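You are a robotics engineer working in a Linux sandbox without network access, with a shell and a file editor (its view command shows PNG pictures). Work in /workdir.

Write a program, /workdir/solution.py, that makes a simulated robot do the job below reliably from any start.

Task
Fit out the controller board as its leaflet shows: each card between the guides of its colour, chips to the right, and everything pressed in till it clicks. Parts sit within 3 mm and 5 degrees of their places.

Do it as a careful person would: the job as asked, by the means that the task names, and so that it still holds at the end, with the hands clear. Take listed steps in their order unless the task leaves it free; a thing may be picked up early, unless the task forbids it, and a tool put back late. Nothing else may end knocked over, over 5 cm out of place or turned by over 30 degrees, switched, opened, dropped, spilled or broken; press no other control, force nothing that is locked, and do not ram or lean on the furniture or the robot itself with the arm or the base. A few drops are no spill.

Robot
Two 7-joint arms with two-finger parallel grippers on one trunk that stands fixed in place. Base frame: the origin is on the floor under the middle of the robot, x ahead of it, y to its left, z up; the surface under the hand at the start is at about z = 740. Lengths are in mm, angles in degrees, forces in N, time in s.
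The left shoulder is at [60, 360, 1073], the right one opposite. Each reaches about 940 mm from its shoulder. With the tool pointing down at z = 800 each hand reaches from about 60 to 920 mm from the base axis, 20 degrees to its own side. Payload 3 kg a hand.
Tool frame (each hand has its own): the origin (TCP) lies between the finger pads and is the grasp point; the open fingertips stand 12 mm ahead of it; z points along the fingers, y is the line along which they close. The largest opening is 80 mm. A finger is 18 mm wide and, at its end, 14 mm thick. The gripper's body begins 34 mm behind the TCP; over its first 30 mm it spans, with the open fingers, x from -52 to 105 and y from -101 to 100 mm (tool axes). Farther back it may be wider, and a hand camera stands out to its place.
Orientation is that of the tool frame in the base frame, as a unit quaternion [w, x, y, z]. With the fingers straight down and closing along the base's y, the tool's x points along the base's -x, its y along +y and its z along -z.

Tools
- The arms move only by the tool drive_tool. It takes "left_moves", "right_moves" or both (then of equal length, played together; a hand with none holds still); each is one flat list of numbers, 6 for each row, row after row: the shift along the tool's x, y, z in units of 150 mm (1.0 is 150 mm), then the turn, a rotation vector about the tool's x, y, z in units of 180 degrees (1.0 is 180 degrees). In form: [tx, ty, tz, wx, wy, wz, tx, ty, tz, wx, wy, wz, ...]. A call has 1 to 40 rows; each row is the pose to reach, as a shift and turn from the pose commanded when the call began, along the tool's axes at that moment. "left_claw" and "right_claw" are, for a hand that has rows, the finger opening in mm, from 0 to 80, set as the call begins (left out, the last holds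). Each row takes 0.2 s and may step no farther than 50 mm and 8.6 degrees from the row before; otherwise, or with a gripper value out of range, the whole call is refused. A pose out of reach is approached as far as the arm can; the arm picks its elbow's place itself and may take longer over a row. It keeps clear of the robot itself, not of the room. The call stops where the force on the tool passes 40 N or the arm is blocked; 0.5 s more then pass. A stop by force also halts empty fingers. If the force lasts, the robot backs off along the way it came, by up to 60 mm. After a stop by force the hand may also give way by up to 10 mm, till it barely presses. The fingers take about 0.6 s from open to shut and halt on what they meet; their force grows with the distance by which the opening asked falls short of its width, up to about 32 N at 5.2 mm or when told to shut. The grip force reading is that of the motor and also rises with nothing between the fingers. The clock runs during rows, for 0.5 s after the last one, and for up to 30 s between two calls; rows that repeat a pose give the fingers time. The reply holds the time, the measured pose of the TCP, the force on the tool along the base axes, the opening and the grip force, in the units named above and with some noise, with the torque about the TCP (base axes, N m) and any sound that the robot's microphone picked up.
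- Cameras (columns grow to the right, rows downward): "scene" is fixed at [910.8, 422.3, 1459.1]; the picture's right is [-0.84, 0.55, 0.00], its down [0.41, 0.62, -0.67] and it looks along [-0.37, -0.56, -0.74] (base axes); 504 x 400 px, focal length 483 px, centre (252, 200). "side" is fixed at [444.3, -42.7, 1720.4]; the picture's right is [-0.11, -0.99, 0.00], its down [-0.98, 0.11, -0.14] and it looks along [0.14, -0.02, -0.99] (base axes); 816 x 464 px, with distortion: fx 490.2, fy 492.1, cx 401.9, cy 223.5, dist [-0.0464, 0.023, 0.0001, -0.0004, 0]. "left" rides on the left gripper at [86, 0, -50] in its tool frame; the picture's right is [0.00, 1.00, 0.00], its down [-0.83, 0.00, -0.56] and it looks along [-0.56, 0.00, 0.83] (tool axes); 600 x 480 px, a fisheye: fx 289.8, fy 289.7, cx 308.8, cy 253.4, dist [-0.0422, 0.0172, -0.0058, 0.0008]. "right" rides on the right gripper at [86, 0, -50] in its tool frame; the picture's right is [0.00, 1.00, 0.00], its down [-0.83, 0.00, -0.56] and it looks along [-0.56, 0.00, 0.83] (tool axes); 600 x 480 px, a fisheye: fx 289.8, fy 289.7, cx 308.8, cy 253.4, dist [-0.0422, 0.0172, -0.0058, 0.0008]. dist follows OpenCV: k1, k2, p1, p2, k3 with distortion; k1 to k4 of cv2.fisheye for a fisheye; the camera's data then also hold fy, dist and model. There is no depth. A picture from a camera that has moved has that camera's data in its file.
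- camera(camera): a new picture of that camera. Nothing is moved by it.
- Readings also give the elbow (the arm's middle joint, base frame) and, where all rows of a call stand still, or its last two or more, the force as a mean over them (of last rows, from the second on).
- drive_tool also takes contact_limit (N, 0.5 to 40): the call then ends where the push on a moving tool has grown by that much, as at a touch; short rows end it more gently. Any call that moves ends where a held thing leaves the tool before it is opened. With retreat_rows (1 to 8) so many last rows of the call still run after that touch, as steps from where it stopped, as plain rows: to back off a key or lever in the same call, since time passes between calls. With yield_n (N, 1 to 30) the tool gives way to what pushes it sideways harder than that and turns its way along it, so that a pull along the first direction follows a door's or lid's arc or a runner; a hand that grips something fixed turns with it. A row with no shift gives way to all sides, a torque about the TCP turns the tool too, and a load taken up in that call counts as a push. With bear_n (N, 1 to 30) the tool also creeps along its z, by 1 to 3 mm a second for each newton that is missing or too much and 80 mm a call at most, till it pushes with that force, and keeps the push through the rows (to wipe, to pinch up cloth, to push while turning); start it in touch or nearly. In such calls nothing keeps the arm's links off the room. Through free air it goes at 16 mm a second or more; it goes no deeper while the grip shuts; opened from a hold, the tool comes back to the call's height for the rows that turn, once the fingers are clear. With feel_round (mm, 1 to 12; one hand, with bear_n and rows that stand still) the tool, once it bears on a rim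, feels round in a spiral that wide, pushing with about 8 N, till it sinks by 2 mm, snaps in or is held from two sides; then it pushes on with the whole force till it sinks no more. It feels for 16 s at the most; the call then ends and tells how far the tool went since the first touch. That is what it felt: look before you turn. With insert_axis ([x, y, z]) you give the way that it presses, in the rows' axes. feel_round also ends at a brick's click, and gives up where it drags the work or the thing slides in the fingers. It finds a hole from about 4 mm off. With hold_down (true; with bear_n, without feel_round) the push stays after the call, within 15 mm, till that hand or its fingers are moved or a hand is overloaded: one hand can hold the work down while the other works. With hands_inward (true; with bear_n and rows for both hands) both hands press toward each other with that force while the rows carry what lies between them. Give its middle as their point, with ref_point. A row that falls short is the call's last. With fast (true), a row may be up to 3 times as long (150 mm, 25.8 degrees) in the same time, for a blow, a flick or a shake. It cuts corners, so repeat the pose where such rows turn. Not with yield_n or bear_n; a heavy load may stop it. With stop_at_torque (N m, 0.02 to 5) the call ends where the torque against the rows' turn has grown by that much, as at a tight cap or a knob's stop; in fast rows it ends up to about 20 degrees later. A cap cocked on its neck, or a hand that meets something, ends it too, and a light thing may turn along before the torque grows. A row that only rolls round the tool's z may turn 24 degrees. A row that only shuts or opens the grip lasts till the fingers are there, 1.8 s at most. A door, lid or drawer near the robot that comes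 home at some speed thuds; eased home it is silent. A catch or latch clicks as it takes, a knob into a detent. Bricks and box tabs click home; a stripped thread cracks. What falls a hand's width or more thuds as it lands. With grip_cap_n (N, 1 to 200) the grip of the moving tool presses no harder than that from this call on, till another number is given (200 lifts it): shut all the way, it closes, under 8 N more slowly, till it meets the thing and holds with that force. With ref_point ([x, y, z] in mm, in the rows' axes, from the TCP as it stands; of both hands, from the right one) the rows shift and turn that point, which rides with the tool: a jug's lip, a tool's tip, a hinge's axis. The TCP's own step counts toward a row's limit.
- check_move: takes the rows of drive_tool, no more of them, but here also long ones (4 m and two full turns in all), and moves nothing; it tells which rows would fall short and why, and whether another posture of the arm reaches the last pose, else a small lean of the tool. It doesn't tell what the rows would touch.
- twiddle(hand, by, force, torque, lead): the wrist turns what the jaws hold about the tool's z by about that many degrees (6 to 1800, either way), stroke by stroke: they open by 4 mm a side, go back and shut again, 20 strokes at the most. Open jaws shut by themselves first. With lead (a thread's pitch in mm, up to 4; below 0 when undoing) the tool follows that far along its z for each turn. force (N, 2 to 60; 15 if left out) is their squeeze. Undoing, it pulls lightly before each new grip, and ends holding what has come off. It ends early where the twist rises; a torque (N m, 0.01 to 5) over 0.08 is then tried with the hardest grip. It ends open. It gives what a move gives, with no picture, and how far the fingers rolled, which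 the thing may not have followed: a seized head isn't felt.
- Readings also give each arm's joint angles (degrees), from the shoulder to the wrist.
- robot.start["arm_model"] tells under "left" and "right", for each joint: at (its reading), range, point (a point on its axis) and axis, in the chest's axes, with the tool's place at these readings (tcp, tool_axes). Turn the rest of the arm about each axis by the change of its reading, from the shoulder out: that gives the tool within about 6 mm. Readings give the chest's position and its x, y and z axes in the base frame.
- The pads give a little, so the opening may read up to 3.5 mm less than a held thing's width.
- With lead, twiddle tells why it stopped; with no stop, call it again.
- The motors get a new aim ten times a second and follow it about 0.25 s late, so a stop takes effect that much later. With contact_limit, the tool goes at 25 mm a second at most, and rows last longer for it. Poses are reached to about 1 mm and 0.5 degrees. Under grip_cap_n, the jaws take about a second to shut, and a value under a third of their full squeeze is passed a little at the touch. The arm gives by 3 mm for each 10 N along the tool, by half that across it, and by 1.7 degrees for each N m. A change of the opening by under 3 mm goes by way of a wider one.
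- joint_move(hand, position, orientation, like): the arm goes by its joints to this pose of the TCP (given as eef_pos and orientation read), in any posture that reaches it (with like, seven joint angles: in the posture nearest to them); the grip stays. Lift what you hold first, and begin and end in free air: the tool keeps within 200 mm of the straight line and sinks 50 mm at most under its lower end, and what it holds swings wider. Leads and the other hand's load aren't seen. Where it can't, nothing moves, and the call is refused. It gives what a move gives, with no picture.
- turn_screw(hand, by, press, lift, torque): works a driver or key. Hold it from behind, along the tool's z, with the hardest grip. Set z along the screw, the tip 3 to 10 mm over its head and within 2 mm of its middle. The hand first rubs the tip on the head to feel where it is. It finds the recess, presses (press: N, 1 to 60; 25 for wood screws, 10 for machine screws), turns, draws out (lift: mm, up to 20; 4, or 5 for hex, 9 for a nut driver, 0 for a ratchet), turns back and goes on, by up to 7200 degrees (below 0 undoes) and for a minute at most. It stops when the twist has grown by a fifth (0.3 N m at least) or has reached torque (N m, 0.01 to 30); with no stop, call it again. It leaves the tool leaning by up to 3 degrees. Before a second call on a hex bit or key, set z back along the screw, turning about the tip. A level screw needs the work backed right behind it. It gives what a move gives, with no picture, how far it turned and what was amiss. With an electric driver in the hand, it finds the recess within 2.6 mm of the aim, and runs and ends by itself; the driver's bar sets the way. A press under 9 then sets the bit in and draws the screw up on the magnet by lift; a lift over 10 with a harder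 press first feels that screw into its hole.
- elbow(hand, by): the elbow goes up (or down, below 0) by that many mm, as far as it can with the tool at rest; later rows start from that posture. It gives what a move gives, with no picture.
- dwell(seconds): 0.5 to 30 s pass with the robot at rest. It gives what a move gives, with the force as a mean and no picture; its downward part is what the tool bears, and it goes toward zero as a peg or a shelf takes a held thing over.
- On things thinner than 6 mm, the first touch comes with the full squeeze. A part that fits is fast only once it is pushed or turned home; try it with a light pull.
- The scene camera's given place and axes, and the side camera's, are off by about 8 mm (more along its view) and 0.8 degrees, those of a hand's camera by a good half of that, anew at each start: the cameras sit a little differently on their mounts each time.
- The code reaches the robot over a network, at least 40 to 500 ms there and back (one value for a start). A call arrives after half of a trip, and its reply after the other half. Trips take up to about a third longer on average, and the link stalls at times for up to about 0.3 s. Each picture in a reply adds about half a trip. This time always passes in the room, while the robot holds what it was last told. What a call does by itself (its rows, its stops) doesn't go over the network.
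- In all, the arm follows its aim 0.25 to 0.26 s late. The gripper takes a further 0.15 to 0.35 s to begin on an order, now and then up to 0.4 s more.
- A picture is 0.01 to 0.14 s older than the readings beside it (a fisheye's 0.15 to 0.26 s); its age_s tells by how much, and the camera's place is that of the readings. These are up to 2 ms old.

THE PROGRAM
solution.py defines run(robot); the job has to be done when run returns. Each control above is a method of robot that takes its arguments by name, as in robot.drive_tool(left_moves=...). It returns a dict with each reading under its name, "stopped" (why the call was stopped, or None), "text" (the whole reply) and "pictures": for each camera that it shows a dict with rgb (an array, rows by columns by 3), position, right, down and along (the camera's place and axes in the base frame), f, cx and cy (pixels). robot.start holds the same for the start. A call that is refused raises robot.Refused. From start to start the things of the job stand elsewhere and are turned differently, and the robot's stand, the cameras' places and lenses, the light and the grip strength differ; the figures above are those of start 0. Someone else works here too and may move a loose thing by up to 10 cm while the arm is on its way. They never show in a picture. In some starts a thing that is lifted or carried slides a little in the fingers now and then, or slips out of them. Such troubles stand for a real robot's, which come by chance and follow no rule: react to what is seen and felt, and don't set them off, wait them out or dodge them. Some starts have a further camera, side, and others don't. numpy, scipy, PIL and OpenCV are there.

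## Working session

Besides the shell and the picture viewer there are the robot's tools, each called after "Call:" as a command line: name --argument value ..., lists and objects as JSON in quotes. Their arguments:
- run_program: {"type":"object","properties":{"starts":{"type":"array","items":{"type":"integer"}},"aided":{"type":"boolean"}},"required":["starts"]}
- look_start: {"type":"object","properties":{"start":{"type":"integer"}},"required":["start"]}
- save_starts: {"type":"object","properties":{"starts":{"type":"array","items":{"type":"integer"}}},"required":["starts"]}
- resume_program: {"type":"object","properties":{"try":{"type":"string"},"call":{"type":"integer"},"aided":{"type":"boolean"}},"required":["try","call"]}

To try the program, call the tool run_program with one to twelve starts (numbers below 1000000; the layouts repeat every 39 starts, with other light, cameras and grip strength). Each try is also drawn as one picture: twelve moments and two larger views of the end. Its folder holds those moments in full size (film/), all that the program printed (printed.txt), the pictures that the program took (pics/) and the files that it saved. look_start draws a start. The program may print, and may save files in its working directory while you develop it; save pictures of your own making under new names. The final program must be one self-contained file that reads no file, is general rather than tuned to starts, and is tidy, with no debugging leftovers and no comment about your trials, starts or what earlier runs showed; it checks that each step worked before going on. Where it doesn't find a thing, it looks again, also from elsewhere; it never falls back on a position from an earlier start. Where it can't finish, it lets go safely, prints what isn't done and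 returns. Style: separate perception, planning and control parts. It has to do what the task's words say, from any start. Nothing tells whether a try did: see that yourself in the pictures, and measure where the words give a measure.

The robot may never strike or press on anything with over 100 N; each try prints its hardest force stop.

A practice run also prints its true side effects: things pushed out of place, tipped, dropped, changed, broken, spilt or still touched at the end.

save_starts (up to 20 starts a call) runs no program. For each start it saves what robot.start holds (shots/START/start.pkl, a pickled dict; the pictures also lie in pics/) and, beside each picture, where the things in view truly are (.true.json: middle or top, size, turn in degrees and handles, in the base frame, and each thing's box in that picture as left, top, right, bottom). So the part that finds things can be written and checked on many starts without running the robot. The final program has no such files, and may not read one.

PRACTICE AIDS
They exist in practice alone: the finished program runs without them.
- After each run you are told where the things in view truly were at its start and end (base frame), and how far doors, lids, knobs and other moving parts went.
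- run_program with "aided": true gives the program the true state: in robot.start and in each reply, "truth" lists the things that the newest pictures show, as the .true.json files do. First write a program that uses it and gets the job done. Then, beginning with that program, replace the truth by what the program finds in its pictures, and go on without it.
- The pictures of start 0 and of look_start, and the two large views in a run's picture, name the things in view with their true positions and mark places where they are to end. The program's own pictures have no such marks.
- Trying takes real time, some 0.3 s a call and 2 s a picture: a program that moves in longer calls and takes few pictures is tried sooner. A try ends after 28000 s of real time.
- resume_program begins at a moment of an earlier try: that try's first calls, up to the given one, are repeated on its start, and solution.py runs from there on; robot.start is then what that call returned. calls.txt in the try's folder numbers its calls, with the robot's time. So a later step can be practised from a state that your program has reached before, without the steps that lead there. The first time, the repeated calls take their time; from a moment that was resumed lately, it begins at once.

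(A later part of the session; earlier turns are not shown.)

Call:
run_program --starts '[714,715,716,717,718,719,720,721,722,723,724,725]'

```text
start 714: the program ran to its end; ended at 814 s after 517 calls; force stops 0; side effects: none; picture: runs/048_start714/film.png
truly, at the start (base frame, mm): white circuit card middle [528.0, 132.0, 787.0], turned -97.0 degrees; red circuit card middle [519.0, 59.0, 787.0], turned -97.0 degrees; yellow circuit card middle [536.0, 202.0, 787.0], turned -97.0 degrees; green circuit card middle [523.0, 95.0, 787.0], turned -97.0 degrees; blue circuit card middle [532.0, 166.0, 787.0], turned -97.0 degrees; relay middle [460.0, 10.0, 762.0], turned -103.0 degrees; blade fuse middle [688.0, -190.0, 749.0], turned 90.0 degrees; relay middle [446.0, -225.0, 762.0], turned -59.0 degrees; blade fuse middle [636.0, -22.0, 750.0], turned 8.0 degrees; green loop plug middle [718.0, -308.0, 759.0], turned 9.0 degrees; orange loop plug middle [595.0, -230.0, 759.0], turned -129.0 degrees; capacitor middle [764.0, -372.0, 763.0], turned 68.0 degrees; memory cell middle [571.0, -270.0, 757.0], turned 94.0 degrees; card stand middle [528.0, 134.0, 753.0], turned -97.0 degrees; parts block middle [575.0, -119.0, 747.0], turned -90.0 degrees; stop button middle [665.0, 520.0, 752.0], turned -90.0 degrees
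truly, at the end (base frame, mm): white circuit card middle [738.0, 134.0, 797.0], turned -90.0 degrees; red circuit card middle [738.0, 97.0, 797.0], turned -90.0 degrees; yellow circuit card middle [738.0, 61.0, 797.0], turned -90.0 degrees; green circuit card middle [738.0, 25.0, 797.0], turned -90.0 degrees; blue circuit card middle [738.0, -11.0, 797.0], turned -90.0 degrees; relay middle [763.0, -58.0, 777.0], turned 90.0 degrees; blade fuse middle [714.0, -105.0, 771.0], turned 90.0 degrees; relay middle [763.0, -105.0, 777.0], turned 90.0 degrees; blade fuse middle [714.0, -58.0, 771.0], turned 90.0 degrees; green loop plug middle [665.0, -50.0, 775.0], turned -90.0 degrees; orange loop plug middle [665.0, -108.0, 775.0], turned -90.0 degrees; capacitor middle [760.0, -153.0, 777.0], turned -17.0 degrees; memory cell middle [695.0, -153.0, 770.0], turned -34.0 degrees; force sensor middle [585.0, 525.0, 752.0], turned -90.0 degrees; stop button middle [665.0, 520.0, 752.0], turned -90.0 degrees; parts block middle [576.0, -119.0, 747.0], turned -90.0 degrees
Trying again, as the white card is caught on something.
Trying again, as the yellow card is caught on something.
All parts have clicked home.

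start 715: the program ran to its end; ended at 813 s after 490 calls; force stops 0; side effects: none; picture: runs/048_start715/film.png
truly, at the start (base frame, mm): white circuit card middle [625.0, 13.0, 787.0], turned -90.0 degrees; red circuit card middle [625.0, -61.0, 787.0], turned -90.0 degrees; yellow circuit card middle [625.0, 83.0, 787.0], turned -90.0 degrees; green circuit card middle [625.0, -25.0, 787.0], turned -90.0 degrees; blue circuit card middle [625.0, 47.0, 787.0], turned -90.0 degrees; relay middle [476.0, -233.0, 762.0], turned 56.0 degrees; blade fuse middle [837.0, -356.0, 744.0], turned 61.0 degrees; relay middle [511.0, -89.0, 762.0], turned -152.0 degrees; blade fuse middle [664.0, -117.0, 744.0], turned -127.0 degrees; green loop plug middle [532.0, -176.0, 759.0], turned -152.0 degrees; orange loop plug middle [595.0, -353.0, 759.0], turned -172.0 degrees; capacitor middle [729.0, -405.0, 763.0], turned -72.0 degrees; memory cell middle [547.0, -438.0, 757.0], turned -32.0 degrees; card stand middle [625.0, 15.0, 753.0], turned -90.0 degrees; parts block middle [625.0, -219.0, 747.0], turned -90.0 degrees
truly, at the end (base frame, mm): white circuit card middle [788.0, 34.0, 797.0], turned -90.0 degrees; red circuit card middle [788.0, -3.0, 797.0], turned -90.0 degrees; yellow circuit card middle [788.0, -39.0, 797.0], turned -90.0 degrees; green circuit card middle [788.0, -75.0, 797.0], turned -90.0 degrees; blue circuit card middle [788.0, -111.0, 797.0], turned -90.0 degrees; relay middle [813.0, -158.0, 777.0], turned -90.0 degrees; blade fuse middle [764.0, -158.0, 770.0], turned -90.0 degrees; relay middle [813.0, -205.0, 777.0], turned 90.0 degrees; blade fuse middle [764.0, -205.0, 770.0], turned -90.0 degrees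; green loop plug middle [715.0, -150.0, 775.0], turned 90.0 degrees; orange loop plug middle [715.0, -208.0, 774.0], turned 90.0 degrees; capacitor middle [810.0, -252.0, 777.0], turned 11.0 degrees; memory cell middle [745.0, -253.0, 770.0], turned -115.0 degrees; force sensor middle [635.0, 425.0, 752.0], turned -90.0 degrees; parts block middle [628.0, -221.0, 747.0], turned -90.0 degrees; stop button middle [715.0, 420.0, 752.0], turned -90.0 degrees
Trying again, as the fingers met something beside the fuse.
All parts have clicked home.

start 716: the program ran to its end; ended at 632 s after 430 calls; force stops 0; side effects: none; picture: runs/048_start716/film.png
truly, at the start (base frame, mm): white circuit card middle [518.0, 30.0, 787.0], turned -90.0 degrees; red circuit card middle [518.0, -44.0, 787.0], turned -90.0 degrees; yellow circuit card middle [518.0, 100.0, 787.0], turned -90.0 degrees; green circuit card middle [518.0, -8.0, 787.0], turned -90.0 degrees; blue circuit card middle [518.0, 64.0, 787.0], turned -90.0 degrees; relay middle [595.0, -7.0, 762.0], turned -121.0 degrees; blade fuse middle [444.0, -71.0, 744.0], turned 85.0 degrees; relay middle [622.0, -167.0, 762.0], turned 104.0 degrees; blade fuse middle [777.0, -436.0, 744.0], turned -140.0 degrees; green loop plug middle [783.0, -330.0, 759.0], turned 12.0 degrees; orange loop plug middle [497.0, -244.0, 759.0], turned -16.0 degrees; capacitor middle [440.0, -193.0, 763.0], turned 147.0 degrees; memory cell middle [666.0, -383.0, 757.0], turned -115.0 degrees; card stand middle [518.0, 32.0, 753.0], turned -90.0 degrees; parts block middle [575.0, -169.0, 747.0], turned -90.0 degrees; controller leaflet middle [925.0, -93.0, 873.0], turned -89.0 degrees
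truly, at the end (base frame, mm): white circuit card middle [738.0, 84.0, 797.0], turned -90.0 degrees; red circuit card middle [738.0, 47.0, 797.0], turned -90.0 degrees; yellow circuit card middle [738.0, 11.0, 797.0], turned -90.0 degrees; green circuit card middle [738.0, -25.0, 797.0], turned -90.0 degrees; blue circuit card middle [738.0, -61.0, 797.0], turned -90.0 degrees; relay middle [763.0, -155.0, 777.0], turned -90.0 degrees; blade fuse middle [714.0, -155.0, 771.0], turned -90.0 degrees; relay middle [763.0, -108.0, 778.0], turned 90.0 degrees; blade fuse middle [714.0, -108.0, 770.0], turned -90.0 degrees; green loop plug middle [665.0, -100.0, 774.0], turned 90.0 degrees; orange loop plug middle [665.0, -158.0, 774.0], turned -90.0 degrees; capacitor middle [760.0, -203.0, 776.0], turned -75.0 degrees; memory cell middle [695.0, -203.0, 770.0], turned 114.0 degrees; force sensor middle [585.0, 475.0, 752.0], turned -90.0 degrees; stop button middle [665.0, 470.0, 752.0], turned -90.0 degrees; parts block middle [575.0, -170.0, 747.0], turned -90.0 degrees
All parts have clicked home.

start 717: the program ran to its end; ended at 892 s after 496 calls; force stops 0; side effects: none; picture: runs/048_start717/film.png
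truly, at the start (base frame, mm): white circuit card middle [625.0, 63.0, 787.0], turned -90.0 degrees; red circuit card middle [625.0, -10.0, 787.0], turned -90.0 degrees; yellow circuit card middle [625.0, 134.0, 787.0], turned -90.0 degrees; green circuit card middle [625.0, 26.0, 787.0], turned -90.0 degrees; blue circuit card middle [625.0, 98.0, 787.0], turned -90.0 degrees; relay middle [839.0, -274.0, 750.0], turned 95.0 degrees; blade fuse middle [599.0, -66.0, 744.0], turned 68.0 degrees; relay middle [526.0, -99.0, 762.0], turned -99.0 degrees; blade fuse middle [659.0, -290.0, 744.0], turned 117.0 degrees; green loop plug middle [551.0, -426.0, 759.0], turned 93.0 degrees; orange loop plug middle [719.0, -404.0, 759.0], turned 150.0 degrees; capacitor middle [806.0, -316.0, 763.0], turned 132.0 degrees; memory cell middle [647.0, -359.0, 757.0], turned 48.0 degrees; card stand middle [625.0, 65.0, 753.0], turned -90.0 degrees; parts block middle [625.0, -168.0, 747.0], turned -90.0 degrees
truly, at the end (base frame, mm): white circuit card middle [788.0, 85.0, 797.0], turned -90.0 degrees; red circuit card middle [788.0, 47.0, 797.0], turned -90.0 degrees; yellow circuit card middle [788.0, 11.0, 797.0], turned -90.0 degrees; green circuit card middle [788.0, -25.0, 797.0], turned -90.0 degrees; blue circuit card middle [788.0, -61.0, 797.0], turned -90.0 degrees; relay middle [813.0, -155.0, 778.0], turned -90.0 degrees; blade fuse middle [764.0, -155.0, 770.0], turned -90.0 degrees; relay middle [813.0, -107.0, 777.0], turned 90.0 degrees; blade fuse middle [764.0, -108.0, 771.0], turned -90.0 degrees; green loop plug middle [715.0, -99.0, 774.0], turned 90.0 degrees; orange loop plug middle [715.0, -157.0, 774.0], turned 90.0 degrees; capacitor middle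 [810.0, -203.0, 776.0], turned 25.0 degrees; memory cell middle [745.0, -203.0, 770.0], turned -67.0 degrees; force sensor middle [635.0, 475.0, 752.0], turned -90.0 degrees; stop button middle [715.0, 470.0, 752.0], turned -90.0 degrees; parts block middle [625.0, -168.0, 747.0], turned -90.0 degrees
All parts have clicked home.

start 718: the program ran to its end; ended at 613 s after 415 calls; force stops 0; side effects: none; picture: runs/048_start718/film.png
truly, at the start (base frame, mm): white circuit card middle [563.0, 168.0, 787.0], turned -95.0 degrees; red circuit card middle [557.0, 95.0, 787.0], turned -95.0 degrees; yellow circuit card middle [568.0, 238.0, 787.0], turned -95.0 degrees; green circuit card middle [560.0, 130.0, 787.0], turned -95.0 degrees; blue circuit card middle [565.0, 202.0, 787.0], turned -95.0 degrees; relay middle [449.0, -43.0, 762.0], turned -163.0 degrees; blade fuse middle [628.0, -241.0, 744.0], turned 178.0 degrees; relay middle [476.0, 95.0, 762.0], turned -15.0 degrees; blade fuse middle [457.0, -263.0, 744.0], turned 166.0 degrees; green loop plug middle [636.0, -306.0, 759.0], turned 65.0 degrees; orange loop plug middle [788.0, -265.0, 759.0], turned 45.0 degrees; capacitor middle [458.0, -177.0, 763.0], turned 63.0 degrees; memory cell middle [565.0, -229.0, 757.0], turned -120.0 degrees; card stand middle [563.0, 170.0, 753.0], turned -95.0 degrees; parts block middle [575.0, -118.0, 747.0], turned -90.0 degrees
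truly, at the end (base frame, mm): white circuit card middle [738.0, 135.0, 797.0], turned -90.0 degrees; red circuit card middle [738.0, 97.0, 797.0], turned -90.0 degrees; yellow circuit card middle [738.0, 61.0, 797.0], turned -90.0 degrees; green circuit card middle [738.0, 25.0, 797.0], turned -90.0 degrees; blue circuit card middle [738.0, -11.0, 797.0], turned -90.0 degrees; relay middle [764.0, -58.0, 778.0], turned 90.0 degrees; blade fuse middle [714.0, -58.0, 770.0], turned -90.0 degrees; relay middle [763.0, -105.0, 777.0], turned -90.0 degrees; blade fuse middle [714.0, -105.0, 770.0], turned 90.0 degrees; green loop plug middle [665.0, -50.0, 774.0], turned -90.0 degrees; orange loop plug middle [665.0, -108.0, 775.0], turned -91.0 degrees; capacitor middle [760.0, -153.0, 777.0], turned -29.0 degrees; memory cell middle [695.0, -153.0, 770.0], turned 94.0 degrees; force sensor middle [585.0, 525.0, 752.0], turned -90.0 degrees; stop button middle [665.0, 520.0, 752.0], turned -90.0 degrees; card stand middle [563.0, 170.0, 753.0], turned -95.0 degrees
All parts have clicked home.

start 719: the program ran to its end; ended at 792 s after 519 calls; force stops 0; side effects: none; picture: runs/048_start719/film.png
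truly, at the start (base frame, mm): white circuit card middle [636.0, 88.0, 787.0], turned -90.0 degrees; red circuit card middle [636.0, 14.0, 787.0], turned -90.0 degrees; yellow circuit card middle [636.0, 158.0, 787.0], turned -90.0 degrees; green circuit card middle [636.0, 50.0, 787.0], turned -90.0 degrees; blue circuit card middle [636.0, 122.0, 787.0], turned -90.0 degrees; relay middle [576.0, 230.0, 762.0], turned -36.0 degrees; blade fuse middle [536.0, -66.0, 744.0], turned -107.0 degrees; relay middle [768.0, -269.0, 762.0], turned 97.0 degrees; blade fuse middle [595.0, -63.0, 744.0], turned 52.0 degrees; green loop plug middle [710.0, -387.0, 759.0], turned -164.0 degrees; orange loop plug middle [827.0, -307.0, 759.0], turned -16.0 degrees; capacitor middle [485.0, -252.0, 763.0], turned -51.0 degrees; memory cell middle [681.0, -298.0, 757.0], turned -155.0 degrees; card stand middle [636.0, 89.0, 753.0], turned -90.0 degrees; parts block middle [675.0, -118.0, 747.0], turned -90.0 degrees
truly, at the end (base frame, mm): white circuit card middle [838.0, 135.0, 797.0], turned -90.0 degrees; red circuit card middle [838.0, 97.0, 797.0], turned -90.0 degrees; yellow circuit card middle [838.0, 61.0, 797.0], turned -90.0 degrees; green circuit card middle [838.0, 25.0, 797.0], turned -90.0 degrees; blue circuit card middle [838.0, -11.0, 797.0], turned -90.0 degrees; relay middle [863.0, -105.0, 777.0], turned 90.0 degrees; blade fuse middle [814.0, -58.0, 771.0], turned 90.0 degrees; relay middle [863.0, -58.0, 777.0], turned 90.0 degrees; blade fuse middle [815.0, -105.0, 771.0], turned 90.0 degrees; green loop plug middle [765.0, -50.0, 774.0], turned 90.0 degrees; orange loop plug middle [765.0, -108.0, 774.0], turned -90.0 degrees; capacitor middle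 [860.0, -153.0, 776.0], turned -155.0 degrees; memory cell middle [795.0, -153.0, 770.0], turned 139.0 degrees; force sensor middle [685.0, 525.0, 752.0], turned -90.0 degrees
Trying again, as the right arm did not get there (stopped (right hand): the held thing left the tool; the commanded pose is now the measured one).
All parts have clicked home.

start 720: the program ran to its end; ended at 742 s after 501 calls; force stops 0; side effects: none; picture: runs/048_start720/film.png
truly, at the start (base frame, mm): white circuit card middle [577.0, 122.0, 787.0], turned -95.0 degrees; red circuit card middle [570.0, 48.0, 787.0], turned -95.0 degrees; yellow circuit card middle [584.0, 192.0, 787.0], turned -95.0 degrees; green circuit card middle [573.0, 84.0, 787.0], turned -95.0 degrees; blue circuit card middle [580.0, 156.0, 787.0], turned -95.0 degrees; relay middle [502.0, -207.0, 762.0], turned -1.0 degrees; blade fuse middle [875.0, -331.0, 744.0], turned -71.0 degrees; relay middle [510.0, -64.0, 762.0], turned 48.0 degrees; blade fuse middle [625.0, -283.0, 744.0], turned 63.0 degrees; green loop plug middle [400.0, -253.0, 759.0], turned 167.0 degrees; orange loop plug middle [459.0, -260.0, 759.0], turned 20.0 degrees; capacitor middle [555.0, -300.0, 763.0], turned 84.0 degrees; memory cell middle [562.0, -370.0, 757.0], turned -24.0 degrees; card stand middle [577.0, 123.0, 753.0], turned -95.0 degrees; parts block middle [575.0, -168.0, 747.0], turned -90.0 degrees
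truly, at the end (base frame, mm): white circuit card middle [738.0, 85.0, 797.0], turned -90.0 degrees; red circuit card middle [738.0, 47.0, 797.0], turned -90.0 degrees; yellow circuit card middle [738.0, 11.0, 797.0], turned -90.0 degrees; green circuit card middle [738.0, -25.0, 797.0], turned -90.0 degrees; blue circuit card middle [738.0, -61.0, 797.0], turned -90.0 degrees; relay middle [763.0, -108.0, 777.0], turned -90.0 degrees; blade fuse middle [714.0, -155.0, 770.0], turned -90.0 degrees; relay middle [763.0, -155.0, 777.0], turned -90.0 degrees; blade fuse middle [714.0, -108.0, 770.0], turned -90.0 degrees; green loop plug middle [665.0, -100.0, 774.0], turned 90.0 degrees; orange loop plug middle [665.0, -157.0, 775.0], turned -90.0 degrees; capacitor middle [760.0, -203.0, 777.0], turned 22.0 degrees; memory cell middle [695.0, -203.0, 770.0], turned -136.0 degrees; force sensor middle [585.0, 475.0, 752.0], turned -90.0 degrees; stop button middle [665.0, 470.0, 752.0], turned -90.0 degrees; parts block middle [575.0, -168.0, 747.0], turned -90.0 degrees
Trying again, as the right arm did not get there (stopped (right hand): the held thing left the tool; the commanded pose is now the measured one).
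Trying again, as the right arm did not get there (stopped (right hand): the held thing left the tool; the commanded pose is now the measured one).
All parts have clicked home.

start 721: the program ran to its end; ended at 692 s after 441 calls; force stops 0; side effects: none; picture: runs/048_start721/film.png
truly, at the start (base frame, mm): white circuit card middle [621.0, 134.0, 787.0], turned -94.0 degrees; red circuit card middle [617.0, 60.0, 787.0], turned -94.0 degrees; yellow circuit card middle [626.0, 204.0, 787.0], turned -94.0 degrees; green circuit card middle [619.0, 96.0, 787.0], turned -94.0 degrees; blue circuit card middle [624.0, 168.0, 787.0], turned -94.0 degrees; relay middle [638.0, 8.0, 762.0], turned -138.0 degrees; blade fuse middle [510.0, 30.0, 744.0], turned -160.0 degrees; relay middle [513.0, -36.0, 762.0], turned -165.0 degrees; blade fuse middle [494.0, -250.0, 744.0], turned 25.0 degrees; green loop plug middle [535.0, -88.0, 759.0], turned -91.0 degrees; orange loop plug middle [580.0, -11.0, 759.0], turned 28.0 degrees; capacitor middle [735.0, -316.0, 763.0], turned -124.0 degrees; memory cell middle [689.0, -252.0, 757.0], turned 14.0 degrees; card stand middle [621.0, 136.0, 753.0], turned -94.0 degrees; parts block middle [625.0, -118.0, 747.0], turned -90.0 degrees; force sensor middle [635.0, 525.0, 752.0], turned -90.0 degrees
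truly, at the end (base frame, mm): white circuit card middle [788.0, 135.0, 797.0], turned -90.0 degrees; red circuit card middle [788.0, 97.0, 797.0], turned -90.0 degrees; yellow circuit card middle [788.0, 61.0, 797.0], turned -90.0 degrees; green circuit card middle [788.0, 25.0, 797.0], turned -90.0 degrees; blue circuit card middle [788.0, -11.0, 797.0], turned -90.0 degrees; relay middle [813.0, -58.0, 777.0], turned 90.0 degrees; blade fuse middle [764.0, -58.0, 771.0], turned 90.0 degrees; relay middle [813.0, -104.0, 777.0], turned 90.0 degrees; blade fuse middle [764.0, -105.0, 771.0], turned 90.0 degrees; green loop plug middle [715.0, -50.0, 775.0], turned 90.0 degrees; orange loop plug middle [715.0, -107.0, 774.0], turned -90.0 degrees; capacitor middle [810.0, -153.0, 776.0], turned -2.0 degrees; memory cell middle [745.0, -153.0, 770.0], turned -4.0 degrees; force sensor middle [635.0, 525.0, 752.0], turned -90.0 degrees; stop button middle [715.0, 520.0, 752.0], turned -90.0 degrees
Trying again, as the fingers did not close on the fuse as expected.
All parts have clicked home.

start 722: the program ran to its end; ended at 651 s after 449 calls; force stops 0; side effects: none; picture: runs/048_start722/film.png
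truly, at the start (base frame, mm): white circuit card middle [558.0, 127.0, 787.0], turned -100.0 degrees; red circuit card middle [545.0, 55.0, 787.0], turned -100.0 degrees; yellow circuit card middle [570.0, 197.0, 787.0], turned -100.0 degrees; green circuit card middle [552.0, 90.0, 787.0], turned -100.0 degrees; blue circuit card middle [564.0, 161.0, 787.0], turned -100.0 degrees; relay middle [431.0, 6.0, 762.0], turned 167.0 degrees; blade fuse middle [590.0, -342.0, 744.0], turned -129.0 degrees; relay middle [496.0, -158.0, 762.0], turned -165.0 degrees; blade fuse middle [684.0, -306.0, 744.0], turned 50.0 degrees; green loop plug middle [550.0, -3.0, 759.0], turned -123.0 degrees; orange loop plug middle [727.0, -230.0, 759.0], turned 99.0 degrees; capacitor middle [647.0, -380.0, 763.0], turned -94.0 degrees; memory cell middle [636.0, -230.0, 757.0], turned 31.0 degrees; card stand middle [558.0, 129.0, 753.0], turned -100.0 degrees; parts block middle [575.0, -119.0, 747.0], turned -90.0 degrees
truly, at the end (base frame, mm): white circuit card middle [738.0, 134.0, 797.0], turned -90.0 degrees; red circuit card middle [738.0, 97.0, 797.0], turned -90.0 degrees; yellow circuit card middle [738.0, 61.0, 797.0], turned -90.0 degrees; green circuit card middle [738.0, 25.0, 797.0], turned -90.0 degrees; blue circuit card middle [738.0, -11.0, 797.0], turned -90.0 degrees; relay middle [763.0, -58.0, 777.0], turned 90.0 degrees; blade fuse middle [714.0, -58.0, 771.0], turned -90.0 degrees; relay middle [763.0, -105.0, 777.0], turned -90.0 degrees; blade fuse middle [714.0, -105.0, 770.0], turned 90.0 degrees; green loop plug middle [665.0, -50.0, 775.0], turned 90.0 degrees; orange loop plug middle [665.0, -108.0, 774.0], turned 90.0 degrees; capacitor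 middle [760.0, -153.0, 776.0], turned 104.0 degrees; memory cell middle [695.0, -153.0, 770.0], turned -9.0 degrees; force sensor middle [585.0, 525.0, 752.0], turned -90.0 degrees; stop button middle [665.0, 520.0, 752.0], turned -90.0 degrees; parts block middle [575.0, -117.0, 747.0], turned -90.0 degrees
All parts have clicked home.

start 723: the program ran to its end; ended at 781 s after 472 calls; force stops 0; side effects: none; picture: runs/048_start723/film.png
truly, at the start (base frame, mm): white circuit card middle [554.0, 36.0, 787.0], turned -90.0 degrees; red circuit card middle [554.0, -37.0, 787.0], turned -90.0 degrees; yellow circuit card middle [553.0, 107.0, 787.0], turned -90.0 degrees; green circuit card middle [554.0, -1.0, 787.0], turned -90.0 degrees; blue circuit card middle [554.0, 71.0, 787.0], turned -90.0 degrees; relay middle [632.0, -346.0, 762.0], turned 169.0 degrees; blade fuse middle [567.0, -106.0, 744.0], turned -158.0 degrees; relay middle [746.0, -383.0, 762.0], turned -123.0 degrees; blade fuse middle [616.0, -98.0, 745.0], turned 23.0 degrees; green loop plug middle [883.0, -398.0, 759.0], turned 9.0 degrees; orange loop plug middle [534.0, -341.0, 759.0], turned 167.0 degrees; capacitor middle [707.0, -483.0, 763.0], turned -170.0 degrees; memory cell middle [474.0, -150.0, 757.0], turned 115.0 degrees; card stand middle [554.0, 38.0, 753.0], turned -90.0 degrees; parts block middle [575.0, -218.0, 747.0], turned -90.0 degrees; stop button middle [665.0, 420.0, 752.0], turned -90.0 degrees
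truly, at the end (base frame, mm): white circuit card middle [738.0, 35.0, 797.0], turned -90.0 degrees; red circuit card middle [738.0, -3.0, 797.0], turned -90.0 degrees; yellow circuit card middle [738.0, -39.0, 797.0], turned -90.0 degrees; green circuit card middle [738.0, -75.0, 797.0], turned -90.0 degrees; blue circuit card middle [738.0, -111.0, 797.0], turned -90.0 degrees; relay middle [763.0, -204.0, 777.0], turned 90.0 degrees; blade fuse middle [714.0, -205.0, 771.0], turned -90.0 degrees; relay middle [763.0, -157.0, 777.0], turned 90.0 degrees; blade fuse middle [714.0, -158.0, 771.0], turned -90.0 degrees; green loop plug middle [665.0, -150.0, 774.0], turned 90.0 degrees; orange loop plug middle [665.0, -207.0, 774.0], turned 90.0 degrees; capacitor middle [760.0, -253.0, 776.0], turned -41.0 degrees; memory cell middle [695.0, -253.0, 770.0], turned 0.0 degrees; force sensor middle [585.0, 425.0, 752.0], turned -90.0 degrees; parts block middle [576.0, -219.0, 747.0], turned -89.0 degrees; stop button middle [665.0, 420.0, 752.0], turned -90.0 degrees
All parts have clicked home.

start 724: the program ran to its end; ended at 833 s after 549 calls; force stops 0; side effects: none; picture: runs/048_start724/film.png
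truly, at the start (base frame, mm): white circuit card middle [675.0, 123.0, 787.0], turned -88.0 degrees; red circuit card middle [678.0, 50.0, 787.0], turned -88.0 degrees; yellow circuit card middle [673.0, 194.0, 787.0], turned -88.0 degrees; green circuit card middle [677.0, 86.0, 787.0], turned -88.0 degrees; blue circuit card middle [674.0, 158.0, 787.0], turned -88.0 degrees; relay middle [702.0, -392.0, 762.0], turned 40.0 degrees; blade fuse middle [694.0, -272.0, 744.0], turned -25.0 degrees; relay middle [549.0, 60.0, 762.0], turned -139.0 degrees; blade fuse middle [721.0, -141.0, 746.0], turned 180.0 degrees; green loop plug middle [744.0, -214.0, 759.0], turned 158.0 degrees; orange loop plug middle [907.0, -245.0, 759.0], turned 11.0 degrees; capacitor middle [808.0, -348.0, 763.0], turned 94.0 degrees; memory cell middle [698.0, -6.0, 757.0], turned -56.0 degrees; card stand middle [675.0, 125.0, 753.0], turned -88.0 degrees; parts block middle [675.0, -119.0, 747.0], turned -90.0 degrees
truly, at the end (base frame, mm): white circuit card middle [838.0, 134.0, 797.0], turned -90.0 degrees; red circuit card middle [838.0, 97.0, 797.0], turned -90.0 degrees; yellow circuit card middle [838.0, 61.0, 797.0], turned -90.0 degrees; green circuit card middle [838.0, 25.0, 797.0], turned -90.0 degrees; blue circuit card middle [838.0, -11.0, 797.0], turned -90.0 degrees; relay middle [863.0, -105.0, 777.0], turned -90.0 degrees; blade fuse middle [814.0, -58.0, 770.0], turned 90.0 degrees; relay middle [863.0, -58.0, 777.0], turned -90.0 degrees; blade fuse middle [814.0, -105.0, 770.0], turned -90.0 degrees; green loop plug middle [765.0, -50.0, 774.0], turned 90.0 degrees; orange loop plug middle [765.0, -108.0, 775.0], turned -90.0 degrees; capacitor middle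 [860.0, -153.0, 776.0], turned -145.0 degrees; memory cell middle [795.0, -153.0, 770.0], turned -36.0 degrees; force sensor middle [685.0, 525.0, 752.0], turned -90.0 degrees
All parts have clicked home.

start 725: the program ran to its end; ended at 646 s after 433 calls; force stops 0; side effects: none; picture: runs/048_start725/film.png
truly, at the start (base frame, mm): white circuit card middle [567.0, 124.0, 787.0], turned -91.0 degrees; red circuit card middle [566.0, 51.0, 787.0], turned -91.0 degrees; yellow circuit card middle [568.0, 195.0, 787.0], turned -91.0 degrees; green circuit card middle [567.0, 87.0, 787.0], turned -91.0 degrees; blue circuit card middle [568.0, 159.0, 787.0], turned -91.0 degrees; relay middle [441.0, 46.0, 762.0], turned 36.0 degrees; blade fuse middle [690.0, -351.0, 744.0], turned -61.0 degrees; relay middle [415.0, -48.0, 762.0], turned 139.0 degrees; blade fuse middle [398.0, -162.0, 744.0], turned -69.0 degrees; green loop plug middle [467.0, -52.0, 759.0], turned 124.0 degrees; orange loop plug middle [502.0, 5.0, 759.0], turned -6.0 degrees; capacitor middle [650.0, -274.0, 763.0], turned -174.0 degrees; memory cell middle [866.0, -229.0, 757.0], turned -56.0 degrees; card stand middle [567.0, 126.0, 753.0], turned -91.0 degrees; parts block middle [575.0, -119.0, 747.0], turned -90.0 degrees
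truly, at the end (base frame, mm): white circuit card middle [738.0, 134.0, 797.0], turned -90.0 degrees; red circuit card middle [738.0, 97.0, 797.0], turned -90.0 degrees; yellow circuit card middle [738.0, 61.0, 797.0], turned -90.0 degrees; green circuit card middle [738.0, 25.0, 797.0], turned -90.0 degrees; blue circuit card middle [738.0, -11.0, 797.0], turned -90.0 degrees; relay middle [763.0, -58.0, 777.0], turned -90.0 degrees; blade fuse middle [714.0, -58.0, 770.0], turned -90.0 degrees; relay middle [763.0, -105.0, 777.0], turned 90.0 degrees; blade fuse middle [714.0, -105.0, 770.0], turned 90.0 degrees; green loop plug middle [665.0, -50.0, 775.0], turned 90.0 degrees; orange loop plug middle [665.0, -108.0, 774.0], turned -90.0 degrees; capacitor middle [760.0, -153.0, 776.0], turned 3.0 degrees; memory cell middle [695.0, -153.0, 770.0], turned 26.0 degrees; force sensor middle [585.0, 525.0, 752.0], turned -90.0 degrees; stop button middle [665.0, 520.0, 752.0], turned -90.0 degrees; parts block middle [575.0, -118.0, 747.0], turned -90.0 degrees
Trying again, as the fingers did not close on the fuse as expected.
All parts have clicked home.
```

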